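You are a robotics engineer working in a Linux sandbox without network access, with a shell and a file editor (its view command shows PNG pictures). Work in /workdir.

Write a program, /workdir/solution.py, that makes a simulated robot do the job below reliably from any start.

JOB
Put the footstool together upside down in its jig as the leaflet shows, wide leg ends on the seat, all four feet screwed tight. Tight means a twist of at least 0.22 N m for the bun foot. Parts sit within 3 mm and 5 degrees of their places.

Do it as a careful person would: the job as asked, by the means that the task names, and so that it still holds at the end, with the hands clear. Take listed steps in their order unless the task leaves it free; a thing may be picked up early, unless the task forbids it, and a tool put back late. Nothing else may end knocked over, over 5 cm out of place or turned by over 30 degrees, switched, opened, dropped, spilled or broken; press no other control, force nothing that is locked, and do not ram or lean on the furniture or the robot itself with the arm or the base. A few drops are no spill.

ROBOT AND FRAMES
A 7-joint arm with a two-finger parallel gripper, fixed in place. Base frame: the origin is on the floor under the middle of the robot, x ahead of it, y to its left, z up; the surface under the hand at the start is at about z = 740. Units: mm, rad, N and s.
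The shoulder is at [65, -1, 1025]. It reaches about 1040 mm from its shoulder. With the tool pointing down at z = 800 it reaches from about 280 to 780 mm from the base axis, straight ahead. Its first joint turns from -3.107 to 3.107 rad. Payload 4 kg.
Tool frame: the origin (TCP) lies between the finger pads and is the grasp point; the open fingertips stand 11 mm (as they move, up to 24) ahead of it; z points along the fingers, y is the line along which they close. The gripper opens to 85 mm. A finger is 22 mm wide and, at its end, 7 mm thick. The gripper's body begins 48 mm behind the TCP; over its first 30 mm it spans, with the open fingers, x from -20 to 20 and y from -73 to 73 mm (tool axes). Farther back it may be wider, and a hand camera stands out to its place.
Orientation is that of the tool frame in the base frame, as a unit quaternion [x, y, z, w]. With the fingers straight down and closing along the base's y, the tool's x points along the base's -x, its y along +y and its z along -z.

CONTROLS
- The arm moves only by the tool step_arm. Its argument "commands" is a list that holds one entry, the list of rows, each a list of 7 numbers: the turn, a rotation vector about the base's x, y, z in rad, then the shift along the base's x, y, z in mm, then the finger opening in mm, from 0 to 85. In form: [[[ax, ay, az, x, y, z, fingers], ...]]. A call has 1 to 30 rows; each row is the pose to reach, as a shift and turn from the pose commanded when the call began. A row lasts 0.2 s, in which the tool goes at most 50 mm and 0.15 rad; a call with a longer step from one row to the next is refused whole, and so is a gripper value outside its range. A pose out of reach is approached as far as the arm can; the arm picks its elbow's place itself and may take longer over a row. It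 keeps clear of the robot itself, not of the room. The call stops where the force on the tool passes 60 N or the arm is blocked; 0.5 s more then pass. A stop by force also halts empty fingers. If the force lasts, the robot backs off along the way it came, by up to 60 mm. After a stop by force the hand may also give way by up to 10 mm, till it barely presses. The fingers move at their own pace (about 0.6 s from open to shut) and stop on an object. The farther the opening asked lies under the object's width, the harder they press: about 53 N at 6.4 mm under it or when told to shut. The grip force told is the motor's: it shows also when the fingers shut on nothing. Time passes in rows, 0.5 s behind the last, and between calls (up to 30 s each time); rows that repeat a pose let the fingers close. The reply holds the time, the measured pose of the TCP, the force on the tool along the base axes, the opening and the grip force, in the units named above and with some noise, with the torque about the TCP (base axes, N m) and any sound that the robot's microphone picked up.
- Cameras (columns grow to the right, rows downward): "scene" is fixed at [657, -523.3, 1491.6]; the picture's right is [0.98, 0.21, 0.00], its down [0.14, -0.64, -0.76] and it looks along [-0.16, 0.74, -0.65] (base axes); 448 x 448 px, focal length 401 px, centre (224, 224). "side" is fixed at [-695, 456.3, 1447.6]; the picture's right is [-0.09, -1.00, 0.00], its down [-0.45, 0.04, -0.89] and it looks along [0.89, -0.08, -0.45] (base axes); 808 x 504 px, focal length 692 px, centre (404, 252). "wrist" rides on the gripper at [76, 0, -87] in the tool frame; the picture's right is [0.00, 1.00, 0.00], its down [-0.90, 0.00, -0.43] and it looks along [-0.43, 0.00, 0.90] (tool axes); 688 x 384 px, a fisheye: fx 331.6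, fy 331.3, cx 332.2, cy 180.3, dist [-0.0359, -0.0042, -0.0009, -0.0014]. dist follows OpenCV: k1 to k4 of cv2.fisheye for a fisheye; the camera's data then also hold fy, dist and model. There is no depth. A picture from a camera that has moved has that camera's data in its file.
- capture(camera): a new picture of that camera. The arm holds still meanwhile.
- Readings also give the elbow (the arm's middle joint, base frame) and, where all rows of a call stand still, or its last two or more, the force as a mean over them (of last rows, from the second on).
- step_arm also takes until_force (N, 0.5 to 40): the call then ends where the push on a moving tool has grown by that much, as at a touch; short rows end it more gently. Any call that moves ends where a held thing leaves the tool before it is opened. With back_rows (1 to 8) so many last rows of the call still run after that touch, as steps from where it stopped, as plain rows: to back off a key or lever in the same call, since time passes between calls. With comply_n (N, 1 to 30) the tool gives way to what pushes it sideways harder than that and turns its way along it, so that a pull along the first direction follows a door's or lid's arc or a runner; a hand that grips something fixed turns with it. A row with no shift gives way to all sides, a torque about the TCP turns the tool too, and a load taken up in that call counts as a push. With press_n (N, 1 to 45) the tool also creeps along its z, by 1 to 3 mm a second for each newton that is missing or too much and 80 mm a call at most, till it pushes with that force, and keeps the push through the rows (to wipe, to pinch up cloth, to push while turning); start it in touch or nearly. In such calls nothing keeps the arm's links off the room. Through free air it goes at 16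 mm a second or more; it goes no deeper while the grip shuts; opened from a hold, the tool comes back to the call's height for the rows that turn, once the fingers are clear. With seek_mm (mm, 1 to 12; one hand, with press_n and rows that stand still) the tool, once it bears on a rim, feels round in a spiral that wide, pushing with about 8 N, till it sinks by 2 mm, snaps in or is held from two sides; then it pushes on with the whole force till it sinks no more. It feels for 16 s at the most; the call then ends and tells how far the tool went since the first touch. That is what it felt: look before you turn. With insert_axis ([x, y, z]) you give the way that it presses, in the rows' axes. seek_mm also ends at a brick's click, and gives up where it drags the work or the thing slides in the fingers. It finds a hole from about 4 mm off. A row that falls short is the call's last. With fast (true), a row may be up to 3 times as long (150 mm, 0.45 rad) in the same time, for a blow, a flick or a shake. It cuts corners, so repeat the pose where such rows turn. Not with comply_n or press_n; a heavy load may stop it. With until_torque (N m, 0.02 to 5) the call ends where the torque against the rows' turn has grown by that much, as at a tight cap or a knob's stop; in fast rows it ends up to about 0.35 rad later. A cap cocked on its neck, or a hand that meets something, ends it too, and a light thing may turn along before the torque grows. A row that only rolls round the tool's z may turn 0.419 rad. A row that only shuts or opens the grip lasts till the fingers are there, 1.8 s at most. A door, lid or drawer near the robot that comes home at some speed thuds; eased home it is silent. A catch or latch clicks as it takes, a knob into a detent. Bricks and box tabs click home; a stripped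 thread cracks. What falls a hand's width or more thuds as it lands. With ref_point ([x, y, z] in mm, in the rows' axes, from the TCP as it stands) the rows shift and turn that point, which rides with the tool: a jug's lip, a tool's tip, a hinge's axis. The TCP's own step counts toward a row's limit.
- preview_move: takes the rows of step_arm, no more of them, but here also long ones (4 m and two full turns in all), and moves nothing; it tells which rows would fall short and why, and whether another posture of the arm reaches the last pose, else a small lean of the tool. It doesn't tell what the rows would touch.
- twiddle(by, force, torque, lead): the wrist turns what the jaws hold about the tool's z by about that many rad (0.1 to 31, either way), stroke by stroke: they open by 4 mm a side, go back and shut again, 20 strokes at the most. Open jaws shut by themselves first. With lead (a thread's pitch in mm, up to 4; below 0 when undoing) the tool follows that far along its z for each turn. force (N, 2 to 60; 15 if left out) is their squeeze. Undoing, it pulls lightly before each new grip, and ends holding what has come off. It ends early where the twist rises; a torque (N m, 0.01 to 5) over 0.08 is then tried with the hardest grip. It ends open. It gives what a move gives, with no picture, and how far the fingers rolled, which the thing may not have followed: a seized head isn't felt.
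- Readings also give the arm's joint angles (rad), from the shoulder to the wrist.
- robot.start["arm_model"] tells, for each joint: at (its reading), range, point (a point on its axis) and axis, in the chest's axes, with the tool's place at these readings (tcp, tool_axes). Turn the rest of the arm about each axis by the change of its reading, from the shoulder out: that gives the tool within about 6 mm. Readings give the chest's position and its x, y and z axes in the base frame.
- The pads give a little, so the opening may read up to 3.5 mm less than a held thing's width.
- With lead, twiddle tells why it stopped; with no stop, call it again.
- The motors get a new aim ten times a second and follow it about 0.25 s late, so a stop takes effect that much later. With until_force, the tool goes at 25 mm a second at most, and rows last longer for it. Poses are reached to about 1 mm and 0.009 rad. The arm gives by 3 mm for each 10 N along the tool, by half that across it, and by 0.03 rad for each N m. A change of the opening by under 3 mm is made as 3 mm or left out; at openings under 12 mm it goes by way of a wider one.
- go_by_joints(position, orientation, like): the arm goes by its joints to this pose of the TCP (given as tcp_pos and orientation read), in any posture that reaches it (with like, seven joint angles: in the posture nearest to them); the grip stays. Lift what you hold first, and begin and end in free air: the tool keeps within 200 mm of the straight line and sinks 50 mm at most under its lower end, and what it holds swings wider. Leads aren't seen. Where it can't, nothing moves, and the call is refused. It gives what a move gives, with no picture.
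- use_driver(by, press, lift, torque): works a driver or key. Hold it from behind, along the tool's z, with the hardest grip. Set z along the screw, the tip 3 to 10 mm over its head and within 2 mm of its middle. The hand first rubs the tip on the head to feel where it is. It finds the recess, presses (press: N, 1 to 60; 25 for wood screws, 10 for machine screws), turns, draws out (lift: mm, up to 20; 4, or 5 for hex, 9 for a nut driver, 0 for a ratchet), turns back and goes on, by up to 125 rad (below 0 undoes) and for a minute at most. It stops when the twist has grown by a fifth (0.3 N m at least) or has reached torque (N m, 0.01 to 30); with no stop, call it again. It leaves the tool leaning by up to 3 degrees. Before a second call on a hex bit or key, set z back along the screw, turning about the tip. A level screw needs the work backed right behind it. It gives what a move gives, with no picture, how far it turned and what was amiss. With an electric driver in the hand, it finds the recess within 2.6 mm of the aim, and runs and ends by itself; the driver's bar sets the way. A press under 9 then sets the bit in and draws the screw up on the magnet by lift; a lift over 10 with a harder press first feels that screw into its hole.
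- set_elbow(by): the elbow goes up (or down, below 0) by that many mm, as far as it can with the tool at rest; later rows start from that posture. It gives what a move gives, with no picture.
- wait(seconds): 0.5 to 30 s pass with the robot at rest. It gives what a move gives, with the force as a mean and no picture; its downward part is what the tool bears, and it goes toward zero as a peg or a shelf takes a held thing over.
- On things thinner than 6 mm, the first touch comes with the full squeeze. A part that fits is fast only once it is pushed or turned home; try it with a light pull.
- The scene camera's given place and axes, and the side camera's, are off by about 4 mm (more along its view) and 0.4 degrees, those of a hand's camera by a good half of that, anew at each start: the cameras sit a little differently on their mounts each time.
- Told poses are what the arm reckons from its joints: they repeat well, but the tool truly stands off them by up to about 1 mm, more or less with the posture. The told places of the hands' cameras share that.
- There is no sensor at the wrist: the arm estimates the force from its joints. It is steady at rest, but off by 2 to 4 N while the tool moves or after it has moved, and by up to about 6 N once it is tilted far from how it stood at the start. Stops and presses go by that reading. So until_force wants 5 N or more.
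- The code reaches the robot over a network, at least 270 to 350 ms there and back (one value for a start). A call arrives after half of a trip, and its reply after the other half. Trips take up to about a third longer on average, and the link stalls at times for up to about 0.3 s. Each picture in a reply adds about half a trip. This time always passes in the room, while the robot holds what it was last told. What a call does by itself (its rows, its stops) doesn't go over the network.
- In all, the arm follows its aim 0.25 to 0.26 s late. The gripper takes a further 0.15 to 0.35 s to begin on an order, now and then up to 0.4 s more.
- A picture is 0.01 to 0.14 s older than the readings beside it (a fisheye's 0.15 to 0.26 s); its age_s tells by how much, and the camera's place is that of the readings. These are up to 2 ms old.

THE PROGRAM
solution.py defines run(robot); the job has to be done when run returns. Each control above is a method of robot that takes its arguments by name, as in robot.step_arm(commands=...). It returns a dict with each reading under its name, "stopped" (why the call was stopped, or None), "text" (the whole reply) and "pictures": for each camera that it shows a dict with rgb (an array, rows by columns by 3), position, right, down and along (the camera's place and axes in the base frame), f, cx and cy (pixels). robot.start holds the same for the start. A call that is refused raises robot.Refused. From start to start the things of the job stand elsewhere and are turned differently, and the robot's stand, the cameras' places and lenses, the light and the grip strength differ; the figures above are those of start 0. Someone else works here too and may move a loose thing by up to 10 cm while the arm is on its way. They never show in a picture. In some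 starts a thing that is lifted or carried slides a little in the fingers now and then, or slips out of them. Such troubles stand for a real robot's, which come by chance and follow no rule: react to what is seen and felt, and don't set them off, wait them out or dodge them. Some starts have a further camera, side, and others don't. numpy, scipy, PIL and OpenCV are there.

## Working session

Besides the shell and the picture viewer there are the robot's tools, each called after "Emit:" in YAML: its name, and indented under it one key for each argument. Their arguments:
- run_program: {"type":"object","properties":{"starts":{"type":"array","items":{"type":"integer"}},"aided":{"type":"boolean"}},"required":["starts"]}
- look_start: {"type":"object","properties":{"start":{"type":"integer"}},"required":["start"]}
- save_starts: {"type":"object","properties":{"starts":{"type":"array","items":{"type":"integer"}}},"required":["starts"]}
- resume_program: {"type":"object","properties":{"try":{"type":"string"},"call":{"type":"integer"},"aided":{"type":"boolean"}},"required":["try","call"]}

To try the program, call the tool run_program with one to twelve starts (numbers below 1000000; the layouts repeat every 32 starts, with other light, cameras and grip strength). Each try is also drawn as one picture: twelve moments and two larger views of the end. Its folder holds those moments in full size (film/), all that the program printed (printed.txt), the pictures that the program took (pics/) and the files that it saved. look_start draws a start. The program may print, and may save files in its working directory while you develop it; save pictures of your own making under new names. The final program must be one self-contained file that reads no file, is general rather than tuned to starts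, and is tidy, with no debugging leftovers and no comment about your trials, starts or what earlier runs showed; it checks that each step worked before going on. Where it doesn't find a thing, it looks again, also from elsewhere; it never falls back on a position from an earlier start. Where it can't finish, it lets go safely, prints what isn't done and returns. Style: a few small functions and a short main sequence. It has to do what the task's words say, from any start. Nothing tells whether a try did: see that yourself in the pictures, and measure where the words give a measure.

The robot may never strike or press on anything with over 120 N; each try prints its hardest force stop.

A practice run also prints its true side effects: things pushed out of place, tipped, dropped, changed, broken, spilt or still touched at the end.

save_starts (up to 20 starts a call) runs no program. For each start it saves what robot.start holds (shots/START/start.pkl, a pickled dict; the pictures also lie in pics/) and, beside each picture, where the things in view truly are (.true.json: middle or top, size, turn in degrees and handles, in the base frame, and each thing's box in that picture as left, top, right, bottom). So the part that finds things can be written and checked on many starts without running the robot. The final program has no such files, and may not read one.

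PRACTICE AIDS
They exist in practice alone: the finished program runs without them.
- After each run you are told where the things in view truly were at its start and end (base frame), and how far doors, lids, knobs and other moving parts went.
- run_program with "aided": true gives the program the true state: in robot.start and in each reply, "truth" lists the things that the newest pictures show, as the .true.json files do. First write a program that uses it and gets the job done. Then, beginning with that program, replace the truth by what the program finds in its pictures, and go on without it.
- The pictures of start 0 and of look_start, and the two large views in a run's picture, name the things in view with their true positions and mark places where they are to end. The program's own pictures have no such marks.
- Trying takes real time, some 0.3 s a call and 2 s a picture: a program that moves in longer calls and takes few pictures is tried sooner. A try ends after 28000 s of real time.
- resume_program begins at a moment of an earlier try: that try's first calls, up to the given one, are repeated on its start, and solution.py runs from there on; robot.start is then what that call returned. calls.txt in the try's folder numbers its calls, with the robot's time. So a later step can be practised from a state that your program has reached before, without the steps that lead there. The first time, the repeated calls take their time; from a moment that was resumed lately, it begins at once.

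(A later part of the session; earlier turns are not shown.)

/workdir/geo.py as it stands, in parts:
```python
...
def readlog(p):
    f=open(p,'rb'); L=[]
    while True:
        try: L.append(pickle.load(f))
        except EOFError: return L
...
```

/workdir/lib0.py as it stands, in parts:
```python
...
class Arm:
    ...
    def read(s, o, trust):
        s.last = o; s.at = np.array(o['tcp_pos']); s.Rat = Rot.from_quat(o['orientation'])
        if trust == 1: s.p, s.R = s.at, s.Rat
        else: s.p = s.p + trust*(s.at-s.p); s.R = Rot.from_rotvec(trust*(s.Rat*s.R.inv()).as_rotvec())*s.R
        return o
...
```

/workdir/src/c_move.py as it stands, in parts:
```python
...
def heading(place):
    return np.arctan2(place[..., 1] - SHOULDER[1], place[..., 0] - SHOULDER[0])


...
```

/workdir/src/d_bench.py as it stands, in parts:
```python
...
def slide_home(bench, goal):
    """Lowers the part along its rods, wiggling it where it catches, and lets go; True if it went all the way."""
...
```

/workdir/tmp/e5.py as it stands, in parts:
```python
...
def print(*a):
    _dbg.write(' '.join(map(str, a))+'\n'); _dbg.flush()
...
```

```bash
cd /workdir && cat src/z_debug.py src/z_drop.py && cat tmp/ed.py && cat tmp/fake.py && ls tries 2>/dev/null | tail -30; ls
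```

```text
# ---- debug tail
import pickle, time, traceback
np.set_printoptions(precision=2, suppress=True, linewidth=200)
_dbg = open('dbg.txt', 'w')
_R = None
LIMIT = 1250
def _say(*a):
    _dbg.write(f'[{_R.n} t{_R.t:.0f}] ' + ' '.join(map(str, a)) + '\n'); _dbg.flush()
class _Over(BaseException): pass
class _Log:
    def __init__(s, robot):
        s.r = robot; s.start = robot.start; s.Refused = robot.Refused; s.n = 0; s.t = 0; s.f = open('log.pkl', 'wb')
        pickle.dump(('start', {}, s.start), s.f)
    def __getattr__(s, name):
        def call(**kw):
            if s.t > LIMIT: raise _Over()
            try: o = getattr(s.r, name)(**kw)
            except s.Refused as e:
                _say('REFUSED', name, e); pickle.dump(('refused', kw, {'text': str(e)}), s.f); s.n += 1; raise
            s.n += 1; s.t = o.get('time_s', s.t)
            pickle.dump((name, kw, o), s.f); s.f.flush()
            if o.get('stopped'): _say('   stop:', o['stopped'][:70], o.get('tcp_pos'), o.get('ft_force'))
            for k in o:
                if 'heard' in k or 'reach' in k: _say('   NOTE', k, o[k])
            return o
        return call
def _brief(x):
    if isinstance(x, Shape): return x.name
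    if isinstance(x, Part): return f'{x.shape.name}{x.pose[:3,3].round()} up{x.pose[2,2]:.2f} q{x.quality:.2f}' + (' N' if x.notch else '')
    if isinstance(x, Grasp): return f'lean {lean(x.tool):.2f} roll {roll(x.tool):.2f} pitch {pitch_of(x.held.grip):.2f} z {x.held.grip[2,3]:.0f} open {x.opening:.0f}'
    if isinstance(x, list): return '; '.join(map(_brief, x))
    if isinstance(x, np.ndarray): return str(x[:3, 3]) if x.shape == (4, 4) else str(x)
    return str(x) if x is None or isinstance(x, (bool, np.bool_, float)) else ''
def _trace(name):
    f = globals()[name]
    def g(*a, **k):
        t = time.process_time()
        try: r = f(*a, **k)
        except Upset as e: _say(name, 'UPSET', e); raise
        _say(name, _brief(a[1]) if len(a) > 1 else '', '->', _brief(r), f'({time.process_time()-t:.1f}s)')
        return r
    globals()[name] = g
for _n in ('find_seat', 'find_parts', 'pick', 'plan_grasp', 'close_in', 'park', 'onto_rods', 'slide_home', 'seen_at', 'screw', 'recover', 'install'): _trace(_n)
_fit = fit
def fit(shape, guess, views, slack, *a):
    r = _fit(shape, guess, views, slack, *a)
    if slack is not LOOSE:
        d = np.linalg.inv(guess) @ r[0]
        _say('      fit', shape.name, r[0][:3, 3].round(1), 'moved', d[:3, 3].round(1), Rotation.from_matrix(d[:3, :3]).as_rotvec().round(2), f'q{r[1]:.2f}', r[2][:3, 3].round(1) if len(slack) > 6 else '')
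    return r
_run = run
def run(robot):
    global _R
    _R = _Log(robot)
    try: _run(_R)
    except _Over: print('time limit of the debug build')
    except Exception: _say(traceback.format_exc()); raise
    _say('end')

# ---- practice of the recovery: lets go of each part once on its way
_rng = None
_armed = [False]
_follow = Arm.follow
def _truth(tag, shape):
    o = _R.capture(camera='scene')
    key = {'leg': ' leg', 'foot': 'bun', 'stretcher': 'stretcher'}[shape.name]
    for t in o.get('truth', []):
        if key in t['name']:
            _say('   TRUTH', tag, shape.name, within(_B[0].seat, t['centre']).round(), 'tilt', t.get('tilt'), 'yaw', t.get('yaw'))
def _dropping(self, way):
    if not (self.held and _armed[0] and len(way) > 6): return _follow(self, way)
    _armed[0] = False
    k = int(_rng.integers(1, min(len(way) - 2, 26)))
    held, self.held = self.held, None
    rows = [[*turn_between(self.aim, p), *(p - self.aim)[:3, 3], self.opening if i < k else held.width + 8] for i, p in enumerate(way[:k + 3])]
    self.note(self.robot.step_arm(commands=[np.array(rows).tolist()]), way[:k + 3][-1])
    _say('DROP', held.shape.name, 'row', k, 'of', len(way), 'at', within(_B[0].seat, (way[k] @ np.linalg.inv(held.grip))[:3, 3]).round())
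    self.fingers(0)
    _B[1] = held.shape
    raise Upset('injected drop')
Arm.follow = _dropping
_B = [None, None]
_recover = recover
def recover(bench):
    _recover(bench)
    if _B[1]: _truth('after drop', _B[1]); _B[1] = None
_install = install
def install(bench, shape, *a):
    global _rng
    _rng = _rng or np.random.default_rng(int(bench.seat[0, 3] * 100))
    _B[0] = bench; _armed[0] = True
    if not _install(bench, shape, *a):
        _say('INSTALL FAILED', shape.name); _truth('failed', shape)
        if bench.arm.held: bench.arm.let_go()
    return True
def fasten(bench, goal): return True
def sub(f,a,b):
    s=open(f).read(); assert s.count(a)==1,(f,a,s.count(a)); open(f,'w').write(s.replace(a,b))
def cut(f,a,b,new):
    s=open(f).read(); assert s.count(a)==1,(f,a,s.count(a)); i=s.index(a); j=s.index(b,i+1) if b else len(s); open(f,'w').write(s[:i]+new+s[j:])
A,B,C,D='src/a_base.py','src/b_find.py','src/c_move.py','src/d_bench.py'
"""Kinematic stand-in with a crude renderer, to exercise the program's logic."""
exec(open('tmp/vlib.py').read())
import geo, traceback
class Refused(Exception): pass
WOODC=np.array([110,77,63]); 
class Thing:
    def __init__(s,shape,pose,notch=False): s.shape,s.pose,s.notch,s.rod,s.turn=shape,pose,notch,False,0
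def pieces(shape):
    if shape is STRETCHER: return [lattice([a,b],[-12.7,12.7],[-8,8]) for a,b in zip(span(-125.5,125.5,20),span(-125.5,125.5,20)[1:])]
    z=np.unique(shape.skin[:,2].round(3)); r=[np.hypot(*shape.skin[abs(shape.skin[:,2]-h)<.01,:2].T).max() for h in z]
    R=[level(np.arange(32)*np.pi/16)*a+h*UP for a,h in zip(r,z)]
    return [np.vstack(p) for p in zip(R,R[1:])]
PIECES={s:pieces(s) for s in (LEG,FOOT,STRETCHER)}
class Fake:
    Refused=Refused
    def __init__(s,n,slip=0.0,seed=0):
        s.rng=np.random.default_rng(seed+n); s.slip=slip; s.t=0; s.n=0; s.warn=[]
        st=pickle.load(open(f'shots/{n}/start.pkl','rb')); s.start=st; s.lens={k:v for k,v in st['pictures']['wrist'].items() if k!='rgb'}
        s.pose=frame(st['tcp_pos'],Rotation.from_quat(st['orientation']).as_rotvec()); s.w=85.; s.held=None; s.j7=st['joint angles'][6]
        c,yaw=trueseat(n); s.seat=frame([*c,808],yaw*UP); s.things=[]
        for t in truth0(n):
            sh=LEG if ' leg' in t['name'] else FOOT if 'bun' in t['name'] else STRETCHER if 'stretcher' in t['name'] else None
            if sh is None: continue
            p=np.array(t['centre']); P=frame(p,np.radians(t['yaw'])*UP)
            if sh is LEG and t['tilt']: P=frame(p,(np.radians(t['yaw'])+np.pi*(level(np.radians(t['yaw']))@p<0))*UP)@frame(turn=(0,1.63,0))
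            if sh is FOOT and t['tilt']:
                x,y,_=within(s.seat,p); d=np.argmax([x-150,-210-x,y-440,-440-y]); P=frame(p,(yaw+[0,np.pi,np.pi/2,-np.pi/2][d])*UP)@frame(turn=(0,np.radians(t['tilt']),0))
            s.things.append(Thing(sh,P,sh is STRETCHER and t['tilt']==0))
        u,v=np.meshgrid(np.arange(688.),np.arange(384.)); s.rays=geo.ray({**s.lens,'right':[1,0,0],'down':[0,1,0],'along':[0,0,1]},np.dstack([u,v]))
        s.mount=frame(s.rng.normal(0,1,3),s.rng.normal(0,.002,3))
        s.rods=carry(s.seat,fourfold(lattice([78],[78],[140])))
    def reply(s,stopped=None):
        s.t+=0.85; s.n+=1
        return {'tcp_pos':(s.pose[:3,3]+s.rng.normal(0,.1,3)).tolist(),'orientation':Rotation.from_matrix(s.pose[:3,:3]).as_quat().tolist(),'gripper_width':s.w,'stopped':stopped,'joint angles':[0]*6+[s.j7],'time_s':s.t,'text':''}
    def capture(s,camera):
        s.t+=.6; s.n+=1
        if camera!='wrist': return {'pictures':{camera:s.start['pictures'][camera]}}
        told=s.pose@CAMERA; eye=told@s.mount
        pic={**s.lens,'position':told[:3,3].tolist(),'right':told[:3,0].tolist(),'down':told[:3,1].tolist(),'along':told[:3,2].tolist()}
        E=np.linalg.inv(s.seat)@eye; d=s.rays@E[:3,:3].T; im=np.zeros((384,688,3),'u1'); im[:]=(90,100,135)
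        def at(z): return E[:2,3]+d[...,:2]*((z-E[2,3])/np.minimum(d[...,2:],-1e-3))
        p=at(-56); im[(abs(p[...,0]+30)<180)&(abs(p[...,1])<440)]=(150,123,91)
        V=View.__new__(View); V.lens=pic; V.eye=eye
        def fill(pts,col):
            if (within(eye,pts)[:,2]<1).any(): return
            cv2.fillConvexPoly(im,cv2.convexHull((V.project(pts)*16).round().astype('i4')),tuple(map(int,col)),cv2.LINE_8,4)
        def seat():
            for z in (-56,-40,-25,-12,0):
                o=np.linalg.norm(np.maximum(abs(at(z))-86,0),axis=-1); im[o<30]=(70,95,70)
            im[o<20]=(60,60,60)
        C=level(np.arange(24)*np.pi/12); done=False
        for t in sorted(s.things,key=lambda t:(t.pose[2,3]>815 and (t is s.held or abs(within(s.seat,t.pose[:3,3])[:2]).max()<120),t.pose[2,3]-.05*np.linalg.norm(t.pose[:3,3]-eye[:3,3]))):
            if not done and t.pose[2,3]>815 and (t is s.held or abs(within(s.seat,t.pose[:3,3])[:2]).max()<120): seat(); done=True
            e=within(t.pose,eye[:3,3]); col=WOODC*{LEG:.8,FOOT:1.1,STRETCHER:1.4}[t.shape]
            for pc in PIECES[t.shape]: fill(carry(t.pose,pc),col)
            if t.shape is STRETCHER:
                if t.notch: fill(carry(t.pose,lattice([-13,13],[-11,11],[8])),col*.55)
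                for x in (-110.3,110.3): fill(carry(t.pose,C*4.5+[x,0,8]),(15,15,15))
            else:
                h=t.shape.skin[:,2].max()
                if e[2]>h: fill(carry(t.pose,C*(4.4 if t.shape is LEG else 11)+(h+(t.shape is FOOT))*UP),(15,15,15) if t.shape is LEG else (105,102,96))
                if e[2]<-h: fill(carry(t.pose,C*4.4-h*UP),(15,15,15))
        if not done: seat()
        for b in box_points(hand_boxes(s.w)[:10]): fill(carry(s.pose,b),(25,25,25))
        pic['rgb']=np.clip(cv2.GaussianBlur(im,(0,0),.6)+s.rng.normal(0,1.5,im.shape),0,255).astype('u1'); s.last=pic
        return {'pictures':{'wrist':pic}}
    def rest_z(s,t,P):
        """lowest height that the part's middle may have here"""
        low=carry(P,t.shape.skin[:,:3]); holes=carry(P,lattice([-110.3,110.3] if t.shape is STRETCHER else [0],[0],[t.shape.skin[:,2].min()]))
        off=np.linalg.norm(holes[:,None,:2]-s.rods[:,:2],axis=2).min(1)
        if off.max()<14 and P[2,2]>.9 and low[:,2].min()>800:
            t.rod=off.max()<1.3 or t.rod and holes[:,2].min()<947
            return {LEG:863,STRETCHER:926,FOOT:953-min(t.turn*1.25/6.283,5)}[t.shape] if t.rod else 948+P[2,3]-holes[:,2].min()
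        t.rod=False
        return P[2,3]-(low[:,2]-surface(s.seat,low)).min()
    def watch(s):
        pts=[(n,p) for n,p in [('jig',carry(s.seat,JIG[JIG[:,2]<=0]))]+[(t.shape.name,carry(t.pose,t.shape.bulk)) for t in s.things if t is not s.held]]
        B=hand_boxes(s.w)
        for n,p in pts:
            if gap(s.pose,B,p)<.01 and not (n=='foot' and s.w<43): s.note('hand touches '+n)
        if headroom(s.pose,B,s.seat)<0: s.note('hand under surface')
        if s.held and not s.held.rod:
            for n,p in pts+[('rod',carry(s.seat,JIG[(JIG[:,2]>0)&(JIG[:,2]<138)]))]:
                if s.held.shape.contains(within(s.held.pose,p)).any(): s.note('held touches '+n)
    def note(s,w):
        if not s.warn or s.warn[-1][1]!=w: s.warn.append((s.n,w))
    def fingers(s,w):
        if s.held:
            if w>s.w+1: t,s.held=s.held,None; s.settle(t); s.w=w
            return
        for t in s.things:
            p=within(s.pose,carry(t.pose,t.shape.skin[:,:3])); p=p[(abs(p[:,0])<11)&(abs(p[:,1])<s.w/2+1)&(p[:,2]>-14)&(p[:,2]<22)]
            if len(p) and np.ptp(p[:,1])>w:
                if not t.rod: t.pose=frame(-s.pose[:3,1]*(p[:,1].max()+p[:,1].min())/2)@t.pose
                s.held,s.w,s.grip=t,np.ptp(p[:,1]),np.linalg.inv(s.pose)@t.pose; return
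        s.w=w
    def settle(s,t):
        P=t.pose.copy()
        if t.shape is STRETCHER: P=frame(P[:3,3],np.arctan2(P[1,0],P[0,0])*UP)
        elif P[2,2]>(.96 if t.shape is LEG else .7): P=frame(P[:3,3])
        elif t.shape is LEG: P=frame(P[:3,3],np.arctan2(P[1,2],P[0,2])*UP)@frame(turn=(0,1.63,0))
        P[2,3]=s.rest_z(t,P)
        if t.rod and t.shape is not STRETCHER: P[:2,3]=s.rods[np.linalg.norm(s.rods[:,:2]-P[:2,3],axis=1).argmin(),:2]
        t.pose=P
    def step_arm(s,commands,**kw):
        if 'seek_mm' in kw:
            t=s.held; k=np.linalg.norm(s.rods[:,:2]-t.pose[:2,3],axis=1).argmin(); d=np.r_[s.rods[k,:2]-t.pose[:2,3],953-t.pose[2,3]]; s.t+=10
            if np.linalg.norm(d[:2])<4.5: s.pose=frame(d)@s.pose; t.pose=s.pose@s.grip; t.rod=True
            return s.reply('sank')
        rows=np.array(commands[0]); P0=s.pose.copy(); prev=P0
        if not 1<=len(rows)<=30: raise Refused('rows')
        G=[]
        for r in rows:
            P=frame(turn=r[:3])@P0; P[:3,3]=P0[:3,3]+r[3:6]; d,a=apart(prev,P); tb=turn_between(prev,P)
            if d>50 or a>(.419 if d<1 and abs(unit(tb)@prev[:3,2])>.999 else .15) or not 0<=r[6]<=85: raise Refused(f'step {d} {a} {r[6]}')
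            G.append((P,r[6])); prev=P
        for P,w in G:
            d,a=apart(s.pose,P); s.t+=max(.2,d/25 if 'until_force' in kw else 0); A=s.pose
            if too_far(P,-5): s.note('out of reach'); return s.reply()
            if d<.01 and a<.001: s.fingers(w); s.watch(); continue
            if not s.held: s.w=w
            n=int(d/(.5 if 'until_force' in kw else 15))+1
            for k in range(1,n+1):
                Q=between(A,P,k/n); dr=wrap(roll(Q)-roll(s.pose))
                if s.held and s.held.rod and s.held.shape is FOOT and a>.2:
                    s.held.turn-=dr; s.held.pose[2,3]=953-min(s.held.turn*1.25/6.283,5)
                    if s.held.turn>25.2: s.held.turn=25.2; return s.reply('torque grew')
                elif s.held:
                    H=Q@s.grip
                    if H[2,3]<s.rest_z(s.held,H)-(1 if 'until_force' in kw else 6) and Q[2,3]<s.pose[2,3]-.01:
                        if 'until_force' not in kw: s.note('RAM')
                        return s.reply('force')
                    s.held.pose=H
                    if 'until_force' not in kw and not s.held.rod and s.rng.random()<s.slip:
                        t,s.held=s.held,None; s.w=0; s.note('(slip)')
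                        if t.shape is LEG: t.pose=frame(t.pose[:3,3],s.rng.uniform(0,6.3)*UP)@frame(turn=(0,1.6,0))
                        s.settle(t); return s.reply('the held thing left the tool')
                s.pose=Q; s.j7+=dr
                if abs(s.j7)>3.05: s.note('j7 limit')
                if k==n or k%8==0 or 'until_force' not in kw: s.watch()
        return s.reply()
    def go_by_joints(s,position,orientation,like):
        s.pose=frame(position,Rotation.from_quat(orientation).as_rotvec()); s.j7=float(roll(s.pose)); s.t+=7
        if s.held: s.held.pose=s.pose@s.grip
        return s.reply()
    def twiddle(s,by,force,torque,lead):
        s.fingers(0); t=s.held; s.held=None; s.w=61; s.t+=13
        if t: t.turn=min(t.turn+by,25.3); t.pose[2,3]=953-min(t.turn*1.25/6.283,5)
        return s.reply('the twist at the wrist rose to the torque asked for' if t and t.turn>25.2 else None)
def trace(name):
    f=globals()[name]
    def g(*a,**k):
        t=time.time(); r=f(*a,**k)
        if VERB: print(f'   [{R.n}] {name}',[x.name if isinstance(x,Shape) else (x.shape.name,x.pose[:3,3].round(),round(x.pose[2,2],2)) if isinstance(x,Part) else '' for x in a[1:2]],'->',r if isinstance(r,(bool,np.bool_)) or r is None else (f'lean {lean(r.tool):.2f} roll {roll(r.tool):.2f} pitch {pitch_of(r.held.grip):.2f} z {r.held.grip[2,3]:.0f} open {r.opening:.0f}' if isinstance(r,Grasp) else '.'),f'{time.time()-t:.1f}s',flush=True)
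        CNT[name,bool(r is not None and r is not False and r is not np.False_)]+=1
        return r
    globals()[name]=g
import collections
for n in ('pick','plan_grasp','close_in','park','onto_rods','slide_home','seen_at','screw','recover'): trace(n)
if __name__=='__main__':
    VERB='v' in sys.argv; slip=.01 if 'slip' in sys.argv else 0
    for n in [int(a) for a in sys.argv[1:] if a.isdigit()]:
        R=Fake(n,slip); CNT=collections.Counter(); t0=time.time(); print('== layout',n,end=' ' if not VERB else '\n')
        try: run(R)
        except Exception: traceback.print_exc()
        print('   sim',round(R.t),'calls',R.n,'real',round(time.time()-t0),'warn',R.warn,'fails',{k[0]:v for k,v in CNT.items() if not k[1]},'parks',CNT['park',True],'z',[round(t.pose[2,3]) for t in R.things],flush=True)
build.sh
geo.py
lib0.py
pics
runs
shots
solution.py
src
src_v1
start0
tmp
```

View /workdir/start0/pics/000_scene.png

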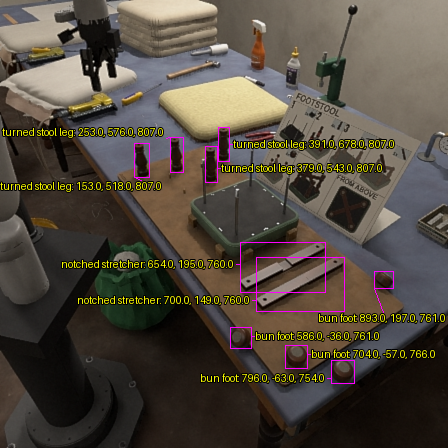

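```bash
cd /workdir && ls runs | tr '\n' ' '; echo; cat tmp/jj.py tmp/land.py tmp/d.sh; grep -c "slide_home.*True" runs/*/dbg.txt 2>/dev/null | tail -30; grep "slide_home.*False" runs/*/dbg.txt; grep "seen_at.*False" runs/*/dbg.txt
```

```text
003_start13 004_start1 005_start1 006_start0 006_start13 006_start20 006_start30 007_start1 007_start10 007_start22 007_start24 007_start26 007_start9 008_start9 009_start9 010_start9 011_start0 011_start1 011_start2 011_start23 011_start6 011_start9 012_start11 012_start15 012_start17 012_start3 012_start5 012_start8 
exec(open('tmp/vlib.py').read())
def pose_of(o): return frame(o['tcp_pos'],Rotation.from_quat(o['orientation']).as_rotvec())
L=readlog(f'runs/{sys.argv[1]}/log.pkl')
for i in range(int(sys.argv[2]),int(sys.argv[3])+1):
    n,k,o=L[i]
    if n=='refused': print(i,'refused',np.round(k.get('position',0)),np.round(k.get('like',0),2))
    if 'tcp_pos' in o:
        p=to_polar(pose_of(o)); print(i,n[:5],len(k['commands'][0]) if 'commands' in k else '','polar',p[[0,2]].round(),p[[1,3,4,5]].round(2),'j',np.round(o['joint angles'],2),'el',np.round(o['elbow'][2]),*[v[6:60] for kk,v in o.items() if 'out of reach' in kk])
if len(sys.argv)>4: print([j['range'] for j in L[0][2]['arm_model']['joints']] if 'joints' in L[0][2]['arm_model'] else L[0][2]['arm_model'])
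import re,sys
for r in sys.argv[1:]:
    T=open(f'runs/{r}/dbg.txt').read().split('\n'); print('==',r)
    for i,l in enumerate(T):
        if ' DROP ' in l:
            tr=[x for x in T[i:i+16] if 'TRUTH after' in x]
            print(l.split('] ',1)[0]+']',l.split('DROP')[1].replace(' row','').strip(),'=>',' | '.join(re.sub(r'.*after drop \w+ ','',x).replace('yaw','y').replace('tilt','t') for x in tr if not re.search(r'\[ *-?7[6-9]\. +-?7[6-9]\. +(55|145)\.\]',x)))
#!/bin/bash
grep -v -E "fit |plan_grasp.*lean|find_parts|close_in.*True|the force on the tool changed|torque grew|rose to the torque|pick.*True|slide_home.*True|onto_rods.*True|seen_at.*True" runs/$1/dbg.txt | cut -c1-${2:-150}
runs/007_start1/dbg.txt:0
runs/007_start10/dbg.txt:0
runs/007_start22/dbg.txt:0
runs/007_start24/dbg.txt:0
runs/007_start26/dbg.txt:0
runs/007_start9/dbg.txt:0
runs/008_start9/dbg.txt:0
runs/009_start9/dbg.txt:0
runs/010_start9/dbg.txt:0
runs/011_start0/dbg.txt:9
runs/011_start1/dbg.txt:10
runs/011_start2/dbg.txt:10
runs/011_start23/dbg.txt:10
runs/011_start6/dbg.txt:10
runs/011_start9/dbg.txt:10
runs/012_start11/dbg.txt:7
runs/012_start15/dbg.txt:4
runs/012_start17/dbg.txt:1
runs/012_start3/dbg.txt:9
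runs/012_start5/dbg.txt:10
runs/012_start8/dbg.txt:6
runs/011_start0/dbg.txt:[164 t283] slide_home [ 78. -78. 145.] -> False (0.1s)
runs/012_start17/dbg.txt:[111 t220] slide_home [-78. -78.  55.] -> False (0.1s)
runs/012_start17/dbg.txt:[213 t358] slide_home [-78. -78.  55.] -> False (0.2s)
runs/012_start17/dbg.txt:[306 t495] slide_home [-78. -78.  55.] -> False (0.1s)
runs/012_start17/dbg.txt:[378 t623] slide_home [-78. -78.  55.] -> False (0.2s)
runs/012_start11/dbg.txt:[142 t246] seen_at leg -> False (0.1s)
runs/012_start11/dbg.txt:[251 t463] seen_at stretcher -> False (0.1s)
runs/012_start11/dbg.txt:[371 t785] seen_at stretcher -> False (0.1s)
runs/012_start11/dbg.txt:[454 t935] seen_at foot -> False (0.1s)
runs/012_start15/dbg.txt:[109 t195] seen_at leg -> False (0.2s)
runs/012_start17/dbg.txt:[70 t135] seen_at leg -> False (0.2s)
runs/012_start17/dbg.txt:[115 t224] seen_at leg -> False (0.1s)
runs/012_start17/dbg.txt:[219 t369] seen_at leg -> False (0.1s)
runs/012_start17/dbg.txt:[317 t505] seen_at leg -> False (0.2s)
runs/012_start17/dbg.txt:[384 t630] seen_at leg -> False (0.1s)
runs/012_start3/dbg.txt:[300 t586] seen_at foot -> False (0.1s)
runs/012_start3/dbg.txt:[342 t656] seen_at foot -> False (0.1s)
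runs/012_start3/dbg.txt:[390 t746] seen_at foot -> False (0.1s)
runs/012_start5/dbg.txt:[269 t501] seen_at stretcher -> False (0.1s)
runs/012_start8/dbg.txt:[245 t478] seen_at stretcher -> False (0.1s)
runs/012_start8/dbg.txt:[354 t743] seen_at stretcher -> False (0.1s)
```

```bash
cd /workdir && export OMP_NUM_THREADS=1; python3 tmp/land.py $(ls runs | grep ^012) 2>&1 | tail -70
```

```text
== 012_start11
[57 t101] leg 1 of 18 at [-47. 290.  86.] => [-85. 398.  -1.] t 0 y -159.0 | [146. 324.  -1.] t 0 y 73.0 | [-42. 291.  -1.] t 0 y -121.0 | [ 69. 241.  -1.] t 0 y 92.0
[94 t167] leg 9 of 17 at [-23. 120. 219.] => [-85. 398.  -1.] t 0 y -159.0 | [146. 325.  -1.] t 0 y 73.0 | [-23.  71.  55.] t 0 y -151.0
[131 t233] leg 13 of 17 at [ 70. 120. 218.] => [ 90. 255. -37.] t 94 y -148.0 | [146. 324.  -1.] t 0 y 73.0
[182 t327] leg 4 of 24 at [-76. 397. 163.] => [-95. 373. -37.] t 94 y 1.0
[240 t448] stretcher 12 of 15 at [  0.  -0. 190.] => [32. 34.  8.] t 180 y 6.0 | [  -9. -261.  -48.] t 180 y 45.0
[360 t769] stretcher 12 of 18 at [ -1.   8. 170.] => [7. 3. 8.] t 180 y 64.0 | [  -9. -261.  -48.] t 180 y 45.0
[401 t841] foot 9 of 17 at [ -44. -241.  178.] => [  36. -132.  -35.] t 90 y 41.0 | [ -45. -421.  -42.] t 0 y 129.0 | [ -50. -351.  -42.] t 0 y 10.0 | [ 137. -405.  -42.] t 0 y 80.0
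[443 t922] foot 12 of 16 at [ -65. -113.  178.] => [  36. -131.  -35.] t 90 y 41.0 | [ -50. -233.  -35.] t 90 y -128.0 | [ 137. -404.  -42.] t 0 y 80.0
== 012_start15
[24 t52] leg 1 of 20 at [-118.  379.   87.] => [ 16. 307.  -1.] t 0 y 123.0 | [146. 257.  -1.] t 0 y -121.0 | [-121.  464.  -44.] t 100 y 47.0 | [ 81. 293.  -1.] t 0 y 75.0
[61 t118] leg 6 of 17 at [ 85. 199. 218.] => [ 72. 161.  -1.] t 0 y -124.0 | [-122.  465.  -44.] t 100 y 47.0 | [ 81. 293.  -1.] t 0 y 75.0
[98 t182] leg 6 of 10 at [ 78. 119. 218.] => [23. 19. 19.] t 94 y 174.0 | [-120.  465.  -44.] t 100 y 47.0
[165 t306] leg 5 of 34 at [-135.  450.  132.] => [-160.  470.  -44.] t 100 y 156.0 | [-78. -80.  55.] t 0 y 42.0
[261 t496] stretcher 3 of 14 at [  -7. -196.  129.] => [  -6. -198.  -48.] t 0 y 45.0 | [  -7. -260.  -48.] t 180 y 45.0
[382 t825] stretcher 7 of 15 at [  -9. -177.  172.] => [  31. -157.  -48.] t 0 y 45.0 | [   0. -199.  -48.] t 0 y 40.0
[493 t1084] foot 1 of 17 at [-183. -306.   44.] => [-182. -304.  -42.] t 0 y 16.0 | [ -21. -344.  -42.] t 0 y -35.0 | [-111. -377.  -42.] t 0 y -162.0 | [  50. -389.  -42.] t 0 y -165.0
== 012_start17
[24 t53] leg 7 of 20 at [-32. 326. 218.] => [  0. 385.  -1.] t 0 y -36.0 | [ 61. 246.  -1.] t 0 y 138.0 | [ 73. 294. -37.] t 94 y -55.0 | [ 80. 331.  -1.] t 0 y -161.0
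[59 t120] leg 16 of 20 at [-56. -49. 218.] => [-62. -60.  55.] t 0 y -98.0 | [ 72. 294. -37.] t 94 y -55.0 | [ 80. 331.  -1.] t 0 y -161.0
[603 t1011] leg 18 of 27 at [-34. 340. 162.] => [-24. 433. -39.] t 102 y -141.0 | [ 82. -76.  55.] t 0 y 104.0 | [-74. -75. 165.] t 0 y 74.0 | [-74. -75.  55.] t 0 y -83.0
== 012_start3
[24 t52] leg 8 of 17 at [ 40. 168. 218.] => [ 21. 219. -37.] t 94 y -129.0 | [104. 305.  -1.] t 0 y -133.0 | [-138.  285.   -1.] t 0 y 153.0 | [ 87. 246.  -1.] t 0 y -141.0
[59 t117] leg 2 of 19 at [104. 306. 130.] => [ 21. 219. -37.] t 94 y -129.0 | [176. 330. -44.] t 100 y 128.0 | [-138.  285.   -1.] t 0 y 153.0
[107 t213] leg 8 of 16 at [-46. 234. 218.] => [177. 331. -44.] t 100 y 128.0 | [ 61. 165. -37.] t 94 y 102.0
[173 t344] leg 22 of 31 at [ 64. 296. 158.] => [ 84. 263. -37.] t 94 y -87.0
[225 t450] stretcher 12 of 15 at [  0.  -0. 190.] => [ -0.  -1. 118.] t 0 y 0.0 | [  -9. -261.  -48.] t 180 y 45.0
[245 t489] stretcher 1 of 37 at [ -10. -261.   40.] => [ -0.  -1. 118.] t 0 y 0.0 | [ -11. -259.  -48.] t 180 y 46.0
[289 t570] foot 8 of 14 at [  -5. -189.  177.] => [  32. -150.  -42.] t 0 y -161.0 | [ -52. -466.  -54.] t 0 y 179.0 | [ -11. -335.  -42.] t 0 y -86.0 | [  27. -435.  -42.] t 0 y 149.0
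[331 t642] foot 10 of 14 at [ -59. -115.  178.] => [ -52. -469.  -54.] t 0 y -180.0 | [ -37. -408.  -35.] t 90 y -59.0 | [  26. -434.  -42.] t 0 y 149.0
[379 t730] foot 20 of 23 at [ 78.  78. 207.] => [-37. 215. -42.] t 180 y 63.0 | [ -37. -408.  -35.] t 90 y -59.0
[457 t873] foot 4 of 19 at [ -43. -407.  121.] => [  -7. -414.  -42.] t 0 y -81.0
== 012_start5
[24 t51] leg 2 of 19 at [-101.  302.  131.] => [-109.  238.   -1.] t 0 y -122.0 | [108. 256.  -1.] t 0 y 161.0 | [-100.  306.   -1.] t 0 y -163.0 | [137. 337.  -1.] t 0 y 110.0
[60 t115] leg 6 of 16 at [-94. 202. 219.] => [ 27. 212. -37.] t 94 y -90.0 | [107. 256.  -1.] t 0 y 161.0 | [137. 337.  -1.] t 0 y 111.0
[96 t181] leg 3 of 14 at [ 87. 319. 174.] => [ 20. 209. -36.] t 89 y -87.0 | [ 30. 255. -20.] t 71 y 45.0
[161 t307] leg 9 of 25 at [  6. 254. 188.] => [-80. -79.  55.] t 0 y 132.0 | [-27. 203. -37.] t 94 y -5.0
[221 t423] stretcher 5 of 15 at [ -13. -193.  189.] => [  -9. -192.  -48.] t 0 y 45.0 | [ -11. -260.  -48.] t 180 y 45.0
[258 t486] stretcher 9 of 15 at [  -1. -104.  172.] => [ -1.   0. 118.] t 0 y 0.0 | [  -5. -114.   48.] t 128 y 107.0
[313 t594] foot 2 of 17 at [-185. -364.   91.] => [ -98. -373.  -42.] t 0 y 130.0 | [-186. -365.  -42.] t 0 y -134.0 | [  19. -335.  -42.] t 0 y -45.0 | [ 147. -382.  -42.] t 0 y -31.0
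[349 t656] foot 7 of 15 at [-137. -285.  178.] => [ -98. -372.  -42.] t 0 y 130.0 | [-118. -248.  -42.] t 0 y -116.0 | [ 147. -381.  -42.] t 0 y -31.0
[383 t710] foot 13 of 20 at [ 55. -98. 197.] => [ 31. -90.  14.] t 180 y 179.0 | [ 148. -381.  -42.] t 0 y -31.0
[460 t855] foot 2 of 22 at [ 126. -368.   88.] => [-80. -78. 145.] t 0 y -94.0 | [ 119. -362.  -42.] t 0 y -27.0
== 012_start8
[24 t52] leg 11 of 19 at [  7. 115. 219.] => [ 70. 173. -37.] t 94 y -6.0 | [ 34. 239.  -1.] t 0 y -91.0 | [-81. 376.  -1.] t 0 y -164.0 | [128. 218.  -1.] t 0 y -68.0
[59 t113] leg 3 of 17 at [129. 219. 175.] => [ 71. 170. -37.] t 94 y -5.0 | [-83. 376.  -1.] t 0 y -165.0 | [191. 221. -17.] t 48 y -19.0
[118 t227] leg 8 of 16 at [ -0. 286. 218.] => [ 15. 255.  -1.] t 0 y -158.0 | [191. 223. -17.] t 48 y -19.0
[155 t297] leg 1 of 22 at [187. 220.  69.] => [78. 80. 55.] t 0 y -171.0 | [190. 186. -17.] t 48 y 85.0
[234 t462] stretcher 8 of 14 at [  1. -93. 170.] => [  0. -73.   8.] t 0 y 14.0 | [  -6. -259.  -48.] t 180 y 45.0
[343 t729] stretcher 12 of 15 at [  0.  -0. 171.] => [  0. -73.   8.] t 0 y 14.0 | [ 62. -43.  18.] t 173 y 87.0
[414 t890] foot 1 of 17 at [-182. -378.   44.] => [-183. -377.  -42.] t 0 y -42.0 | [-107. -333.  -42.] t 0 y 46.0 | [  21. -405.  -42.] t 0 y 22.0 | [ 142. -365.  -42.] t 0 y -169.0
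[450 t951] foot 1 of 16 at [-185. -377.   45.] => [-187. -375.  -42.] t 0 y -46.0 | [  17. -406.  -42.] t 0 y 22.0 | [ 139. -367.  -42.] t 0 y -169.0
[501 t1053] foot 2 of 21 at [  19. -398.   78.] => [ 79. -74. 145.] t 0 y 84.0 | [  16. -401.  -42.] t 0 y 25.0 | [ 143. -364.  -42.] t 0 y -169.0
```

```bash
cd /workdir && export OMP_NUM_THREADS=1; grep -l -i "slip" runs/*/dbg.txt runs/*/printed.txt; grep -i -B3 -A8 "slip" runs/011_start6/dbg.txt | cut -c1-200; grep -i -B3 -A3 "slip" runs/007_start10/dbg.txt | cut -c1-200; grep -v "fit \|find_parts" runs/012_start17/dbg.txt | sed -n 12,50p | cut -c1-170
```

```text
runs/011_start6/dbg.txt
[94 t171] close_in leg[322. 467. 773.] up-0.08 q0.82 -> True (0.2s)
[94 t171] pick leg[331. 460. 771.] up-0.05 q1.00 -> True (1.3s)
[95 t174]    stop: stopped in row 4: the held thing left the tool; the commanded pose is  [275.2, 438.9, 923.7] [-0.5, 1.8, -1.1]
[95 t174] park UPSET the part slipped out
[99 t184] recover  -> None (0.0s)
[101 t185] find_parts [486.29 233.68 812.57] -> leg[296. 456. 774.] up-0.08 q0.87 (1.4s)
[101 t185] plan_grasp leg[296. 456. 774.] up-0.08 q0.87 -> lean 0.75 roll -0.65 pitch -0.90 z 56 open 54 (0.0s)
[103 t190] find_parts [486.29 233.68 812.57] -> leg[295. 457. 770.] up-0.10 q0.84 (0.9s)
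[103 t190] plan_grasp leg[295. 457. 770.] up-0.10 q0.84 -> lean 0.77 roll -0.56 pitch -0.90 z -40 open 61 (0.0s)
[105 t194] find_parts [486.29 233.68 812.57] ->  (0.3s)
[105 t194] pick leg[296. 456. 774.] up-0.08 q0.87 -> False (1.3s)
[107 t198] find_parts [486.29 233.68 812.57] -> leg[297. 455. 774.] up-0.12 q0.86 (1.3s)
[31 t62]    TRUTH after drop leg [ 73. 294. -37.] tilt 94 yaw -55.0
[31 t62]    TRUTH after drop leg [ 80. 331.  -1.] tilt 0 yaw -161.0
[33 t65] plan_grasp leg[320. 484. 807.] up1.00 q0.60 -> lean 0.00 roll 0.00 pitch 0.00 z 49 open 54 (0.0s)
[35 t73] plan_grasp leg[320. 486. 807.] up1.00 q0.89 -> lean 0.00 roll -0.00 pitch 0.00 z 49 open 54 (0.0s)
[41 t82] close_in leg[320. 486. 807.] up1.00 q0.89 -> True (0.2s)
[41 t82] pick leg[320. 484. 807.] up1.00 q0.60 -> True (2.8s)
[46 t90] onto_rods [ 78. -78.  55.] -> True (0.3s)
[48 t98] slide_home [ 78. -78.  55.] -> True (0.0s)
[50 t100] seen_at leg -> True (0.1s)
[50 t100] install leg -> True (16.3s)
[50 t100] plan_grasp leg[180. 540. 807.] up1.00 q0.96 -> lean 0.00 roll 0.00 pitch 0.00 z 49 open 54 (0.0s)
[52 t105] plan_grasp leg[178. 541. 807.] up1.00 q0.90 -> lean 0.00 roll -0.00 pitch 0.00 z 49 open 54 (0.0s)
[58 t115] close_in leg[178. 541. 807.] up1.00 q0.90 -> True (0.2s)
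[58 t115] pick leg[180. 540. 807.] up1.00 q0.96 -> True (2.5s)
[59 t120]    NOTE heard thud
[59 t120] DROP leg row 16 of 20 at [-56. -49. 218.]
[60 t122] onto_rods UPSET injected drop
[65 t130] recover  -> None (0.0s)
[66 t130]    TRUTH after drop leg [-62. -60.  55.] tilt 0 yaw -98.0
[66 t130]    TRUTH after drop leg [ 78. -78.  55.] tilt 0 yaw 107.0
[66 t130]    TRUTH after drop leg [ 72. 294. -37.] tilt 94 yaw -55.0
[66 t130]    TRUTH after drop leg [ 80. 331.  -1.] tilt 0 yaw -161.0
[70 t135] seen_at leg -> False (0.2s)
[72 t138] plan_grasp leg[294. 526. 771.] up-0.08 q0.65 -> lean 0.30 roll -0.60 pitch 1.50 z 46 open 54 (0.1s)
[74 t148] plan_grasp leg[294. 527. 771.] up-0.07 q0.75 -> lean 0.14 roll -0.60 pitch 1.50 z 46 open 54 (0.1s)
[80 t159] close_in leg[294. 527. 771.] up-0.07 q0.75 -> True (0.2s)
[80 t159] pick leg[294. 526. 771.] up-0.08 q0.65 -> True (2.7s)
[84 t172] park  -> True (0.2s)
[84 t172] plan_grasp leg[275. 558. 807.] up1.00 q0.81 -> lean 0.00 roll 1.31 pitch 0.00 z 49 open 54 (0.0s)
[86 t176] plan_grasp leg[273. 559. 807.] up1.00 q0.77 -> lean 0.00 roll 0.79 pitch 0.00 z 49 open 54 (0.0s)
[88 t180] plan_grasp leg[273. 560. 807.] up1.00 q0.74 -> lean 0.00 roll 0.52 pitch 0.00 z 49 open 54 (0.0s)
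[94 t190] close_in leg[273. 560. 807.] up1.00 q0.74 -> True (0.2s)
[94 t190] pick leg[275. 558. 807.] up1.00 q0.81 -> True (5.3s)
[99 t199] onto_rods [-78. -78.  55.] -> True (0.4s)
[100 t202]    stop: stopped in row 7: the force on the tool changed by as much as was aske [452.1, 158.0, 1022.4] [0.4, 0.6, -0.7]
[101 t203]    stop: stopped in row 3: the force on the tool changed by as much as was aske [452.3, 158.0, 1022.4] [0.8, 0.5, -0.6]
[103 t207]    stop: stopped in row 2: the force on the tool changed by as much as was aske [452.8, 157.7, 1022.3] [0.2, 0.1, 0.3]
[104 t208]    stop: stopped in row 2: the force on the tool changed by as much as was aske [452.7, 157.6, 1022.2] [0.8, 1.5, 0.3]
[106 t212]    stop: stopped in row 3: the force on the tool changed by as much as was aske [452.6, 157.5, 1022.1] [1.6, 1.5, -0.3]
```

```bash
cd /workdir && export OMP_NUM_THREADS=1; cat > tmp/j2.py <<'E'
exec(open('tmp/vlib.py').read())
for r in sys.argv[1:]:
    L=readlog(f'runs/{r}/log.pkl')
    J=np.array([o['joint angles'] for n,k,o in L if 'joint angles' in o])
    H=np.array([heading(np.array(o['tcp_pos'])) for n,k,o in L if 'joint angles' in o])
    print(r,'j1-h',np.percentile(J[:,0]-H,[0,5,50,95,100]).round(1),*[f'j{i+1} '+str(np.percentile(J[:,i],[0,5,50,95,100]).round(1)) for i in (1,2,3,4,5)])
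E
python3 tmp/j2.py $(ls runs | grep -E '^01[12]'); python3 tmp/jj.py 011_start6 0 14
```

```text
011_start0 j1-h [-0.8 -0.6 -0.1  0.3  0.7] j2 [0.2 0.4 0.9 1.2 1.3] j3 [-1.5 -1.  -0.4  0.8  1.5] j4 [0.3 0.4 0.9 1.6 2.3] j5 [-0.9 -0.7  0.3  0.8  1. ] j6 [-0.9  0.9  1.5  1.8  1.9]
011_start1 j1-h [-1.  -0.7  0.1  1.   1.1] j2 [0.  0.1 0.5 0.9 1.1] j3 [-1.7 -1.4  0.2  1.6  1.8] j4 [0.8 1.2 1.5 2.  2.3] j5 [-0.9 -0.9 -0.1  0.8  0.9] j6 [0.6 0.9 1.2 1.5 1.6]
011_start2 j1-h [-0.6 -0.5 -0.1  0.5  0.6] j2 [0.2 0.5 0.9 1.2 1.3] j3 [-1.3 -1.2 -0.4  1.2  1.4] j4 [0.2 0.3 0.9 1.5 1.8] j5 [-0.9 -0.8  0.3  0.8  0.9] j6 [0.5 0.8 1.4 1.7 1.8]
011_start23 j1-h [-0.8 -0.5 -0.1  0.5  0.7] j2 [0.2 0.5 0.9 1.3 1.4] j3 [-1.4 -1.  -0.2  1.   1.5] j4 [0.2 0.3 1.  1.5 2.1] j5 [-0.9 -0.7  0.1  0.8  1. ] j6 [-0.3  0.7  1.4  1.7  1.9]
011_start6 j1-h [-1.2 -0.8 -0.2  0.8  1. ] j2 [-0.   0.2  0.7  1.2  1.2] j3 [-1.7 -1.4 -0.4  1.6  1.8] j4 [0.4 0.8 1.3 2.1 2.2] j5 [-0.9 -0.9  0.2  1.2  1.9] j6 [0.5 0.7 1.3 1.6 2.1]
011_start9 j1-h [-1.  -0.9 -0.   0.9  1.1] j2 [0.  0.1 0.5 0.9 1.1] j3 [-1.8 -1.5  0.   1.5  1.9] j4 [0.7 1.2 1.6 2.  2.2] j5 [-0.9 -0.9  0.   0.8  1. ] j6 [0.5 0.7 1.2 1.6 1.8]
012_start11 j1-h [-1.4 -0.8 -0.4 -0.1  0.7] j2 [0.1 0.3 0.8 1.3 1.4] j3 [-1.5 -1.2 -0.8 -0.3  0.9] j4 [0.3 0.6 1.2 2.2 2.5] j5 [-0.3 -0.   0.5  1.1  2.6] j6 [-1.2  0.8  1.4  1.8  2. ]
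012_start15 j1-h [-1.2 -1.1 -0.2  0.   0.1] j2 [0.2 0.5 0.9 1.3 1.7] j3 [-2.  -1.5 -0.6 -0.2  0.3] j4 [0.3 0.5 0.9 2.4 2.5] j5 [-2.2 -2.   0.4  0.8  0.9] j6 [-2.1 -1.5  1.4  1.8  2. ]
012_start17 j1-h [-1.3 -0.8 -0.5  2.6  2.7] j2 [-1.3 -0.8  0.7  1.   1.6] j3 [-1.9 -1.4 -0.8  1.8  2.3] j4 [0.5 1.  1.7 2.5 2.5] j5 [-0.1  0.1  0.8  2.1  2.4] j6 [0.2 0.4 1.2 1.9 2.1]
012_start3 j1-h [-1.1 -0.7 -0.2  0.2  0.7] j2 [-0.   0.3  0.7  1.2  1.3] j3 [-1.8 -1.3 -0.4  0.3  0.7] j4 [0.3 0.7 1.3 2.2 2.5] j5 [-1.9 -0.2  0.2  1.4  2.6] j6 [-0.5  0.7  1.3  1.8  2. ]
012_start5 j1-h [-1.1 -0.8 -0.3  0.   2.2] j2 [-0.7  0.5  0.8  1.3  1.6] j3 [-1.7 -1.5 -0.8  0.1  1.4] j4 [0.2 0.4 1.1 2.2 2.5] j5 [-0.3 -0.1  0.5  1.8  2.5] j6 [-1.1  0.7  1.4  1.8  2. ]
012_start8 j1-h [-1.5 -0.8 -0.3  0.1  0.5] j2 [-0.1  0.3  0.8  1.2  1.3] j3 [-1.6 -1.4 -0.7  0.3  0.5] j4 [0.3 0.6 1.2 2.2 2.5] j5 [-0.3 -0.2  0.5  1.8  2.5] j6 [0.1 0.9 1.3 1.8 1.9]
0 start  polar [ 429. 1045.] [ 1.1   2.05 -0.   -0.  ] j [ 1.08  0.3  -0.02  1.51  0.    1.34  2.04] el 1427.0
1 step_ 2 polar [ 429. 1101.] [ 1.1   2.05 -0.   -0.  ] j [ 1.07  0.28 -0.03  1.36  0.01  1.51  2.04] el 1430.0
2 go_by  polar [ 483. 1110.] [ 0.48 -0.    0.    0.  ] j [ 0.13  0.48 -0.63  1.11  0.28  1.63 -0.21] el 1399.0
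4 step_ 15 polar [ 483. 1110.] [ 0.48 -2.1   0.    0.01] j [ 0.38  0.43 -0.18  1.11  0.07  1.61 -2.16] el 1408.0
6 step_ 3 polar [ 483. 1001.] [ 0.48 -2.1  -0.    0.  ] j [ 0.38  0.46 -0.16  1.42  0.08  1.27 -2.16] el 1402.0
8 step_ 15 polar [ 483. 1000.] [ 0.48  0.   -0.    0.  ] j [ 0.08  0.54 -0.67  1.4   0.34  1.31 -0.28] el 1388.0
10 step_ 15 polar [ 484. 1001.] [0.48 2.1  0.   0.  ] j [-0.14  0.74 -1.21  1.4   0.69  1.47  1.54] el 1339.0
12 step_ 3 polar [ 483. 1110.] [0.48 2.1  0.   0.  ] j [-0.08  0.65 -1.22  1.1   0.62  1.74  1.64] el 1362.0
14 step_ 11 polar [ 494. 1055.] [ 1.12 -0.   -0.   -0.15] j [ 0.57  0.46 -0.86  1.41  0.4   1.29 -0.33] el 1403.0
```

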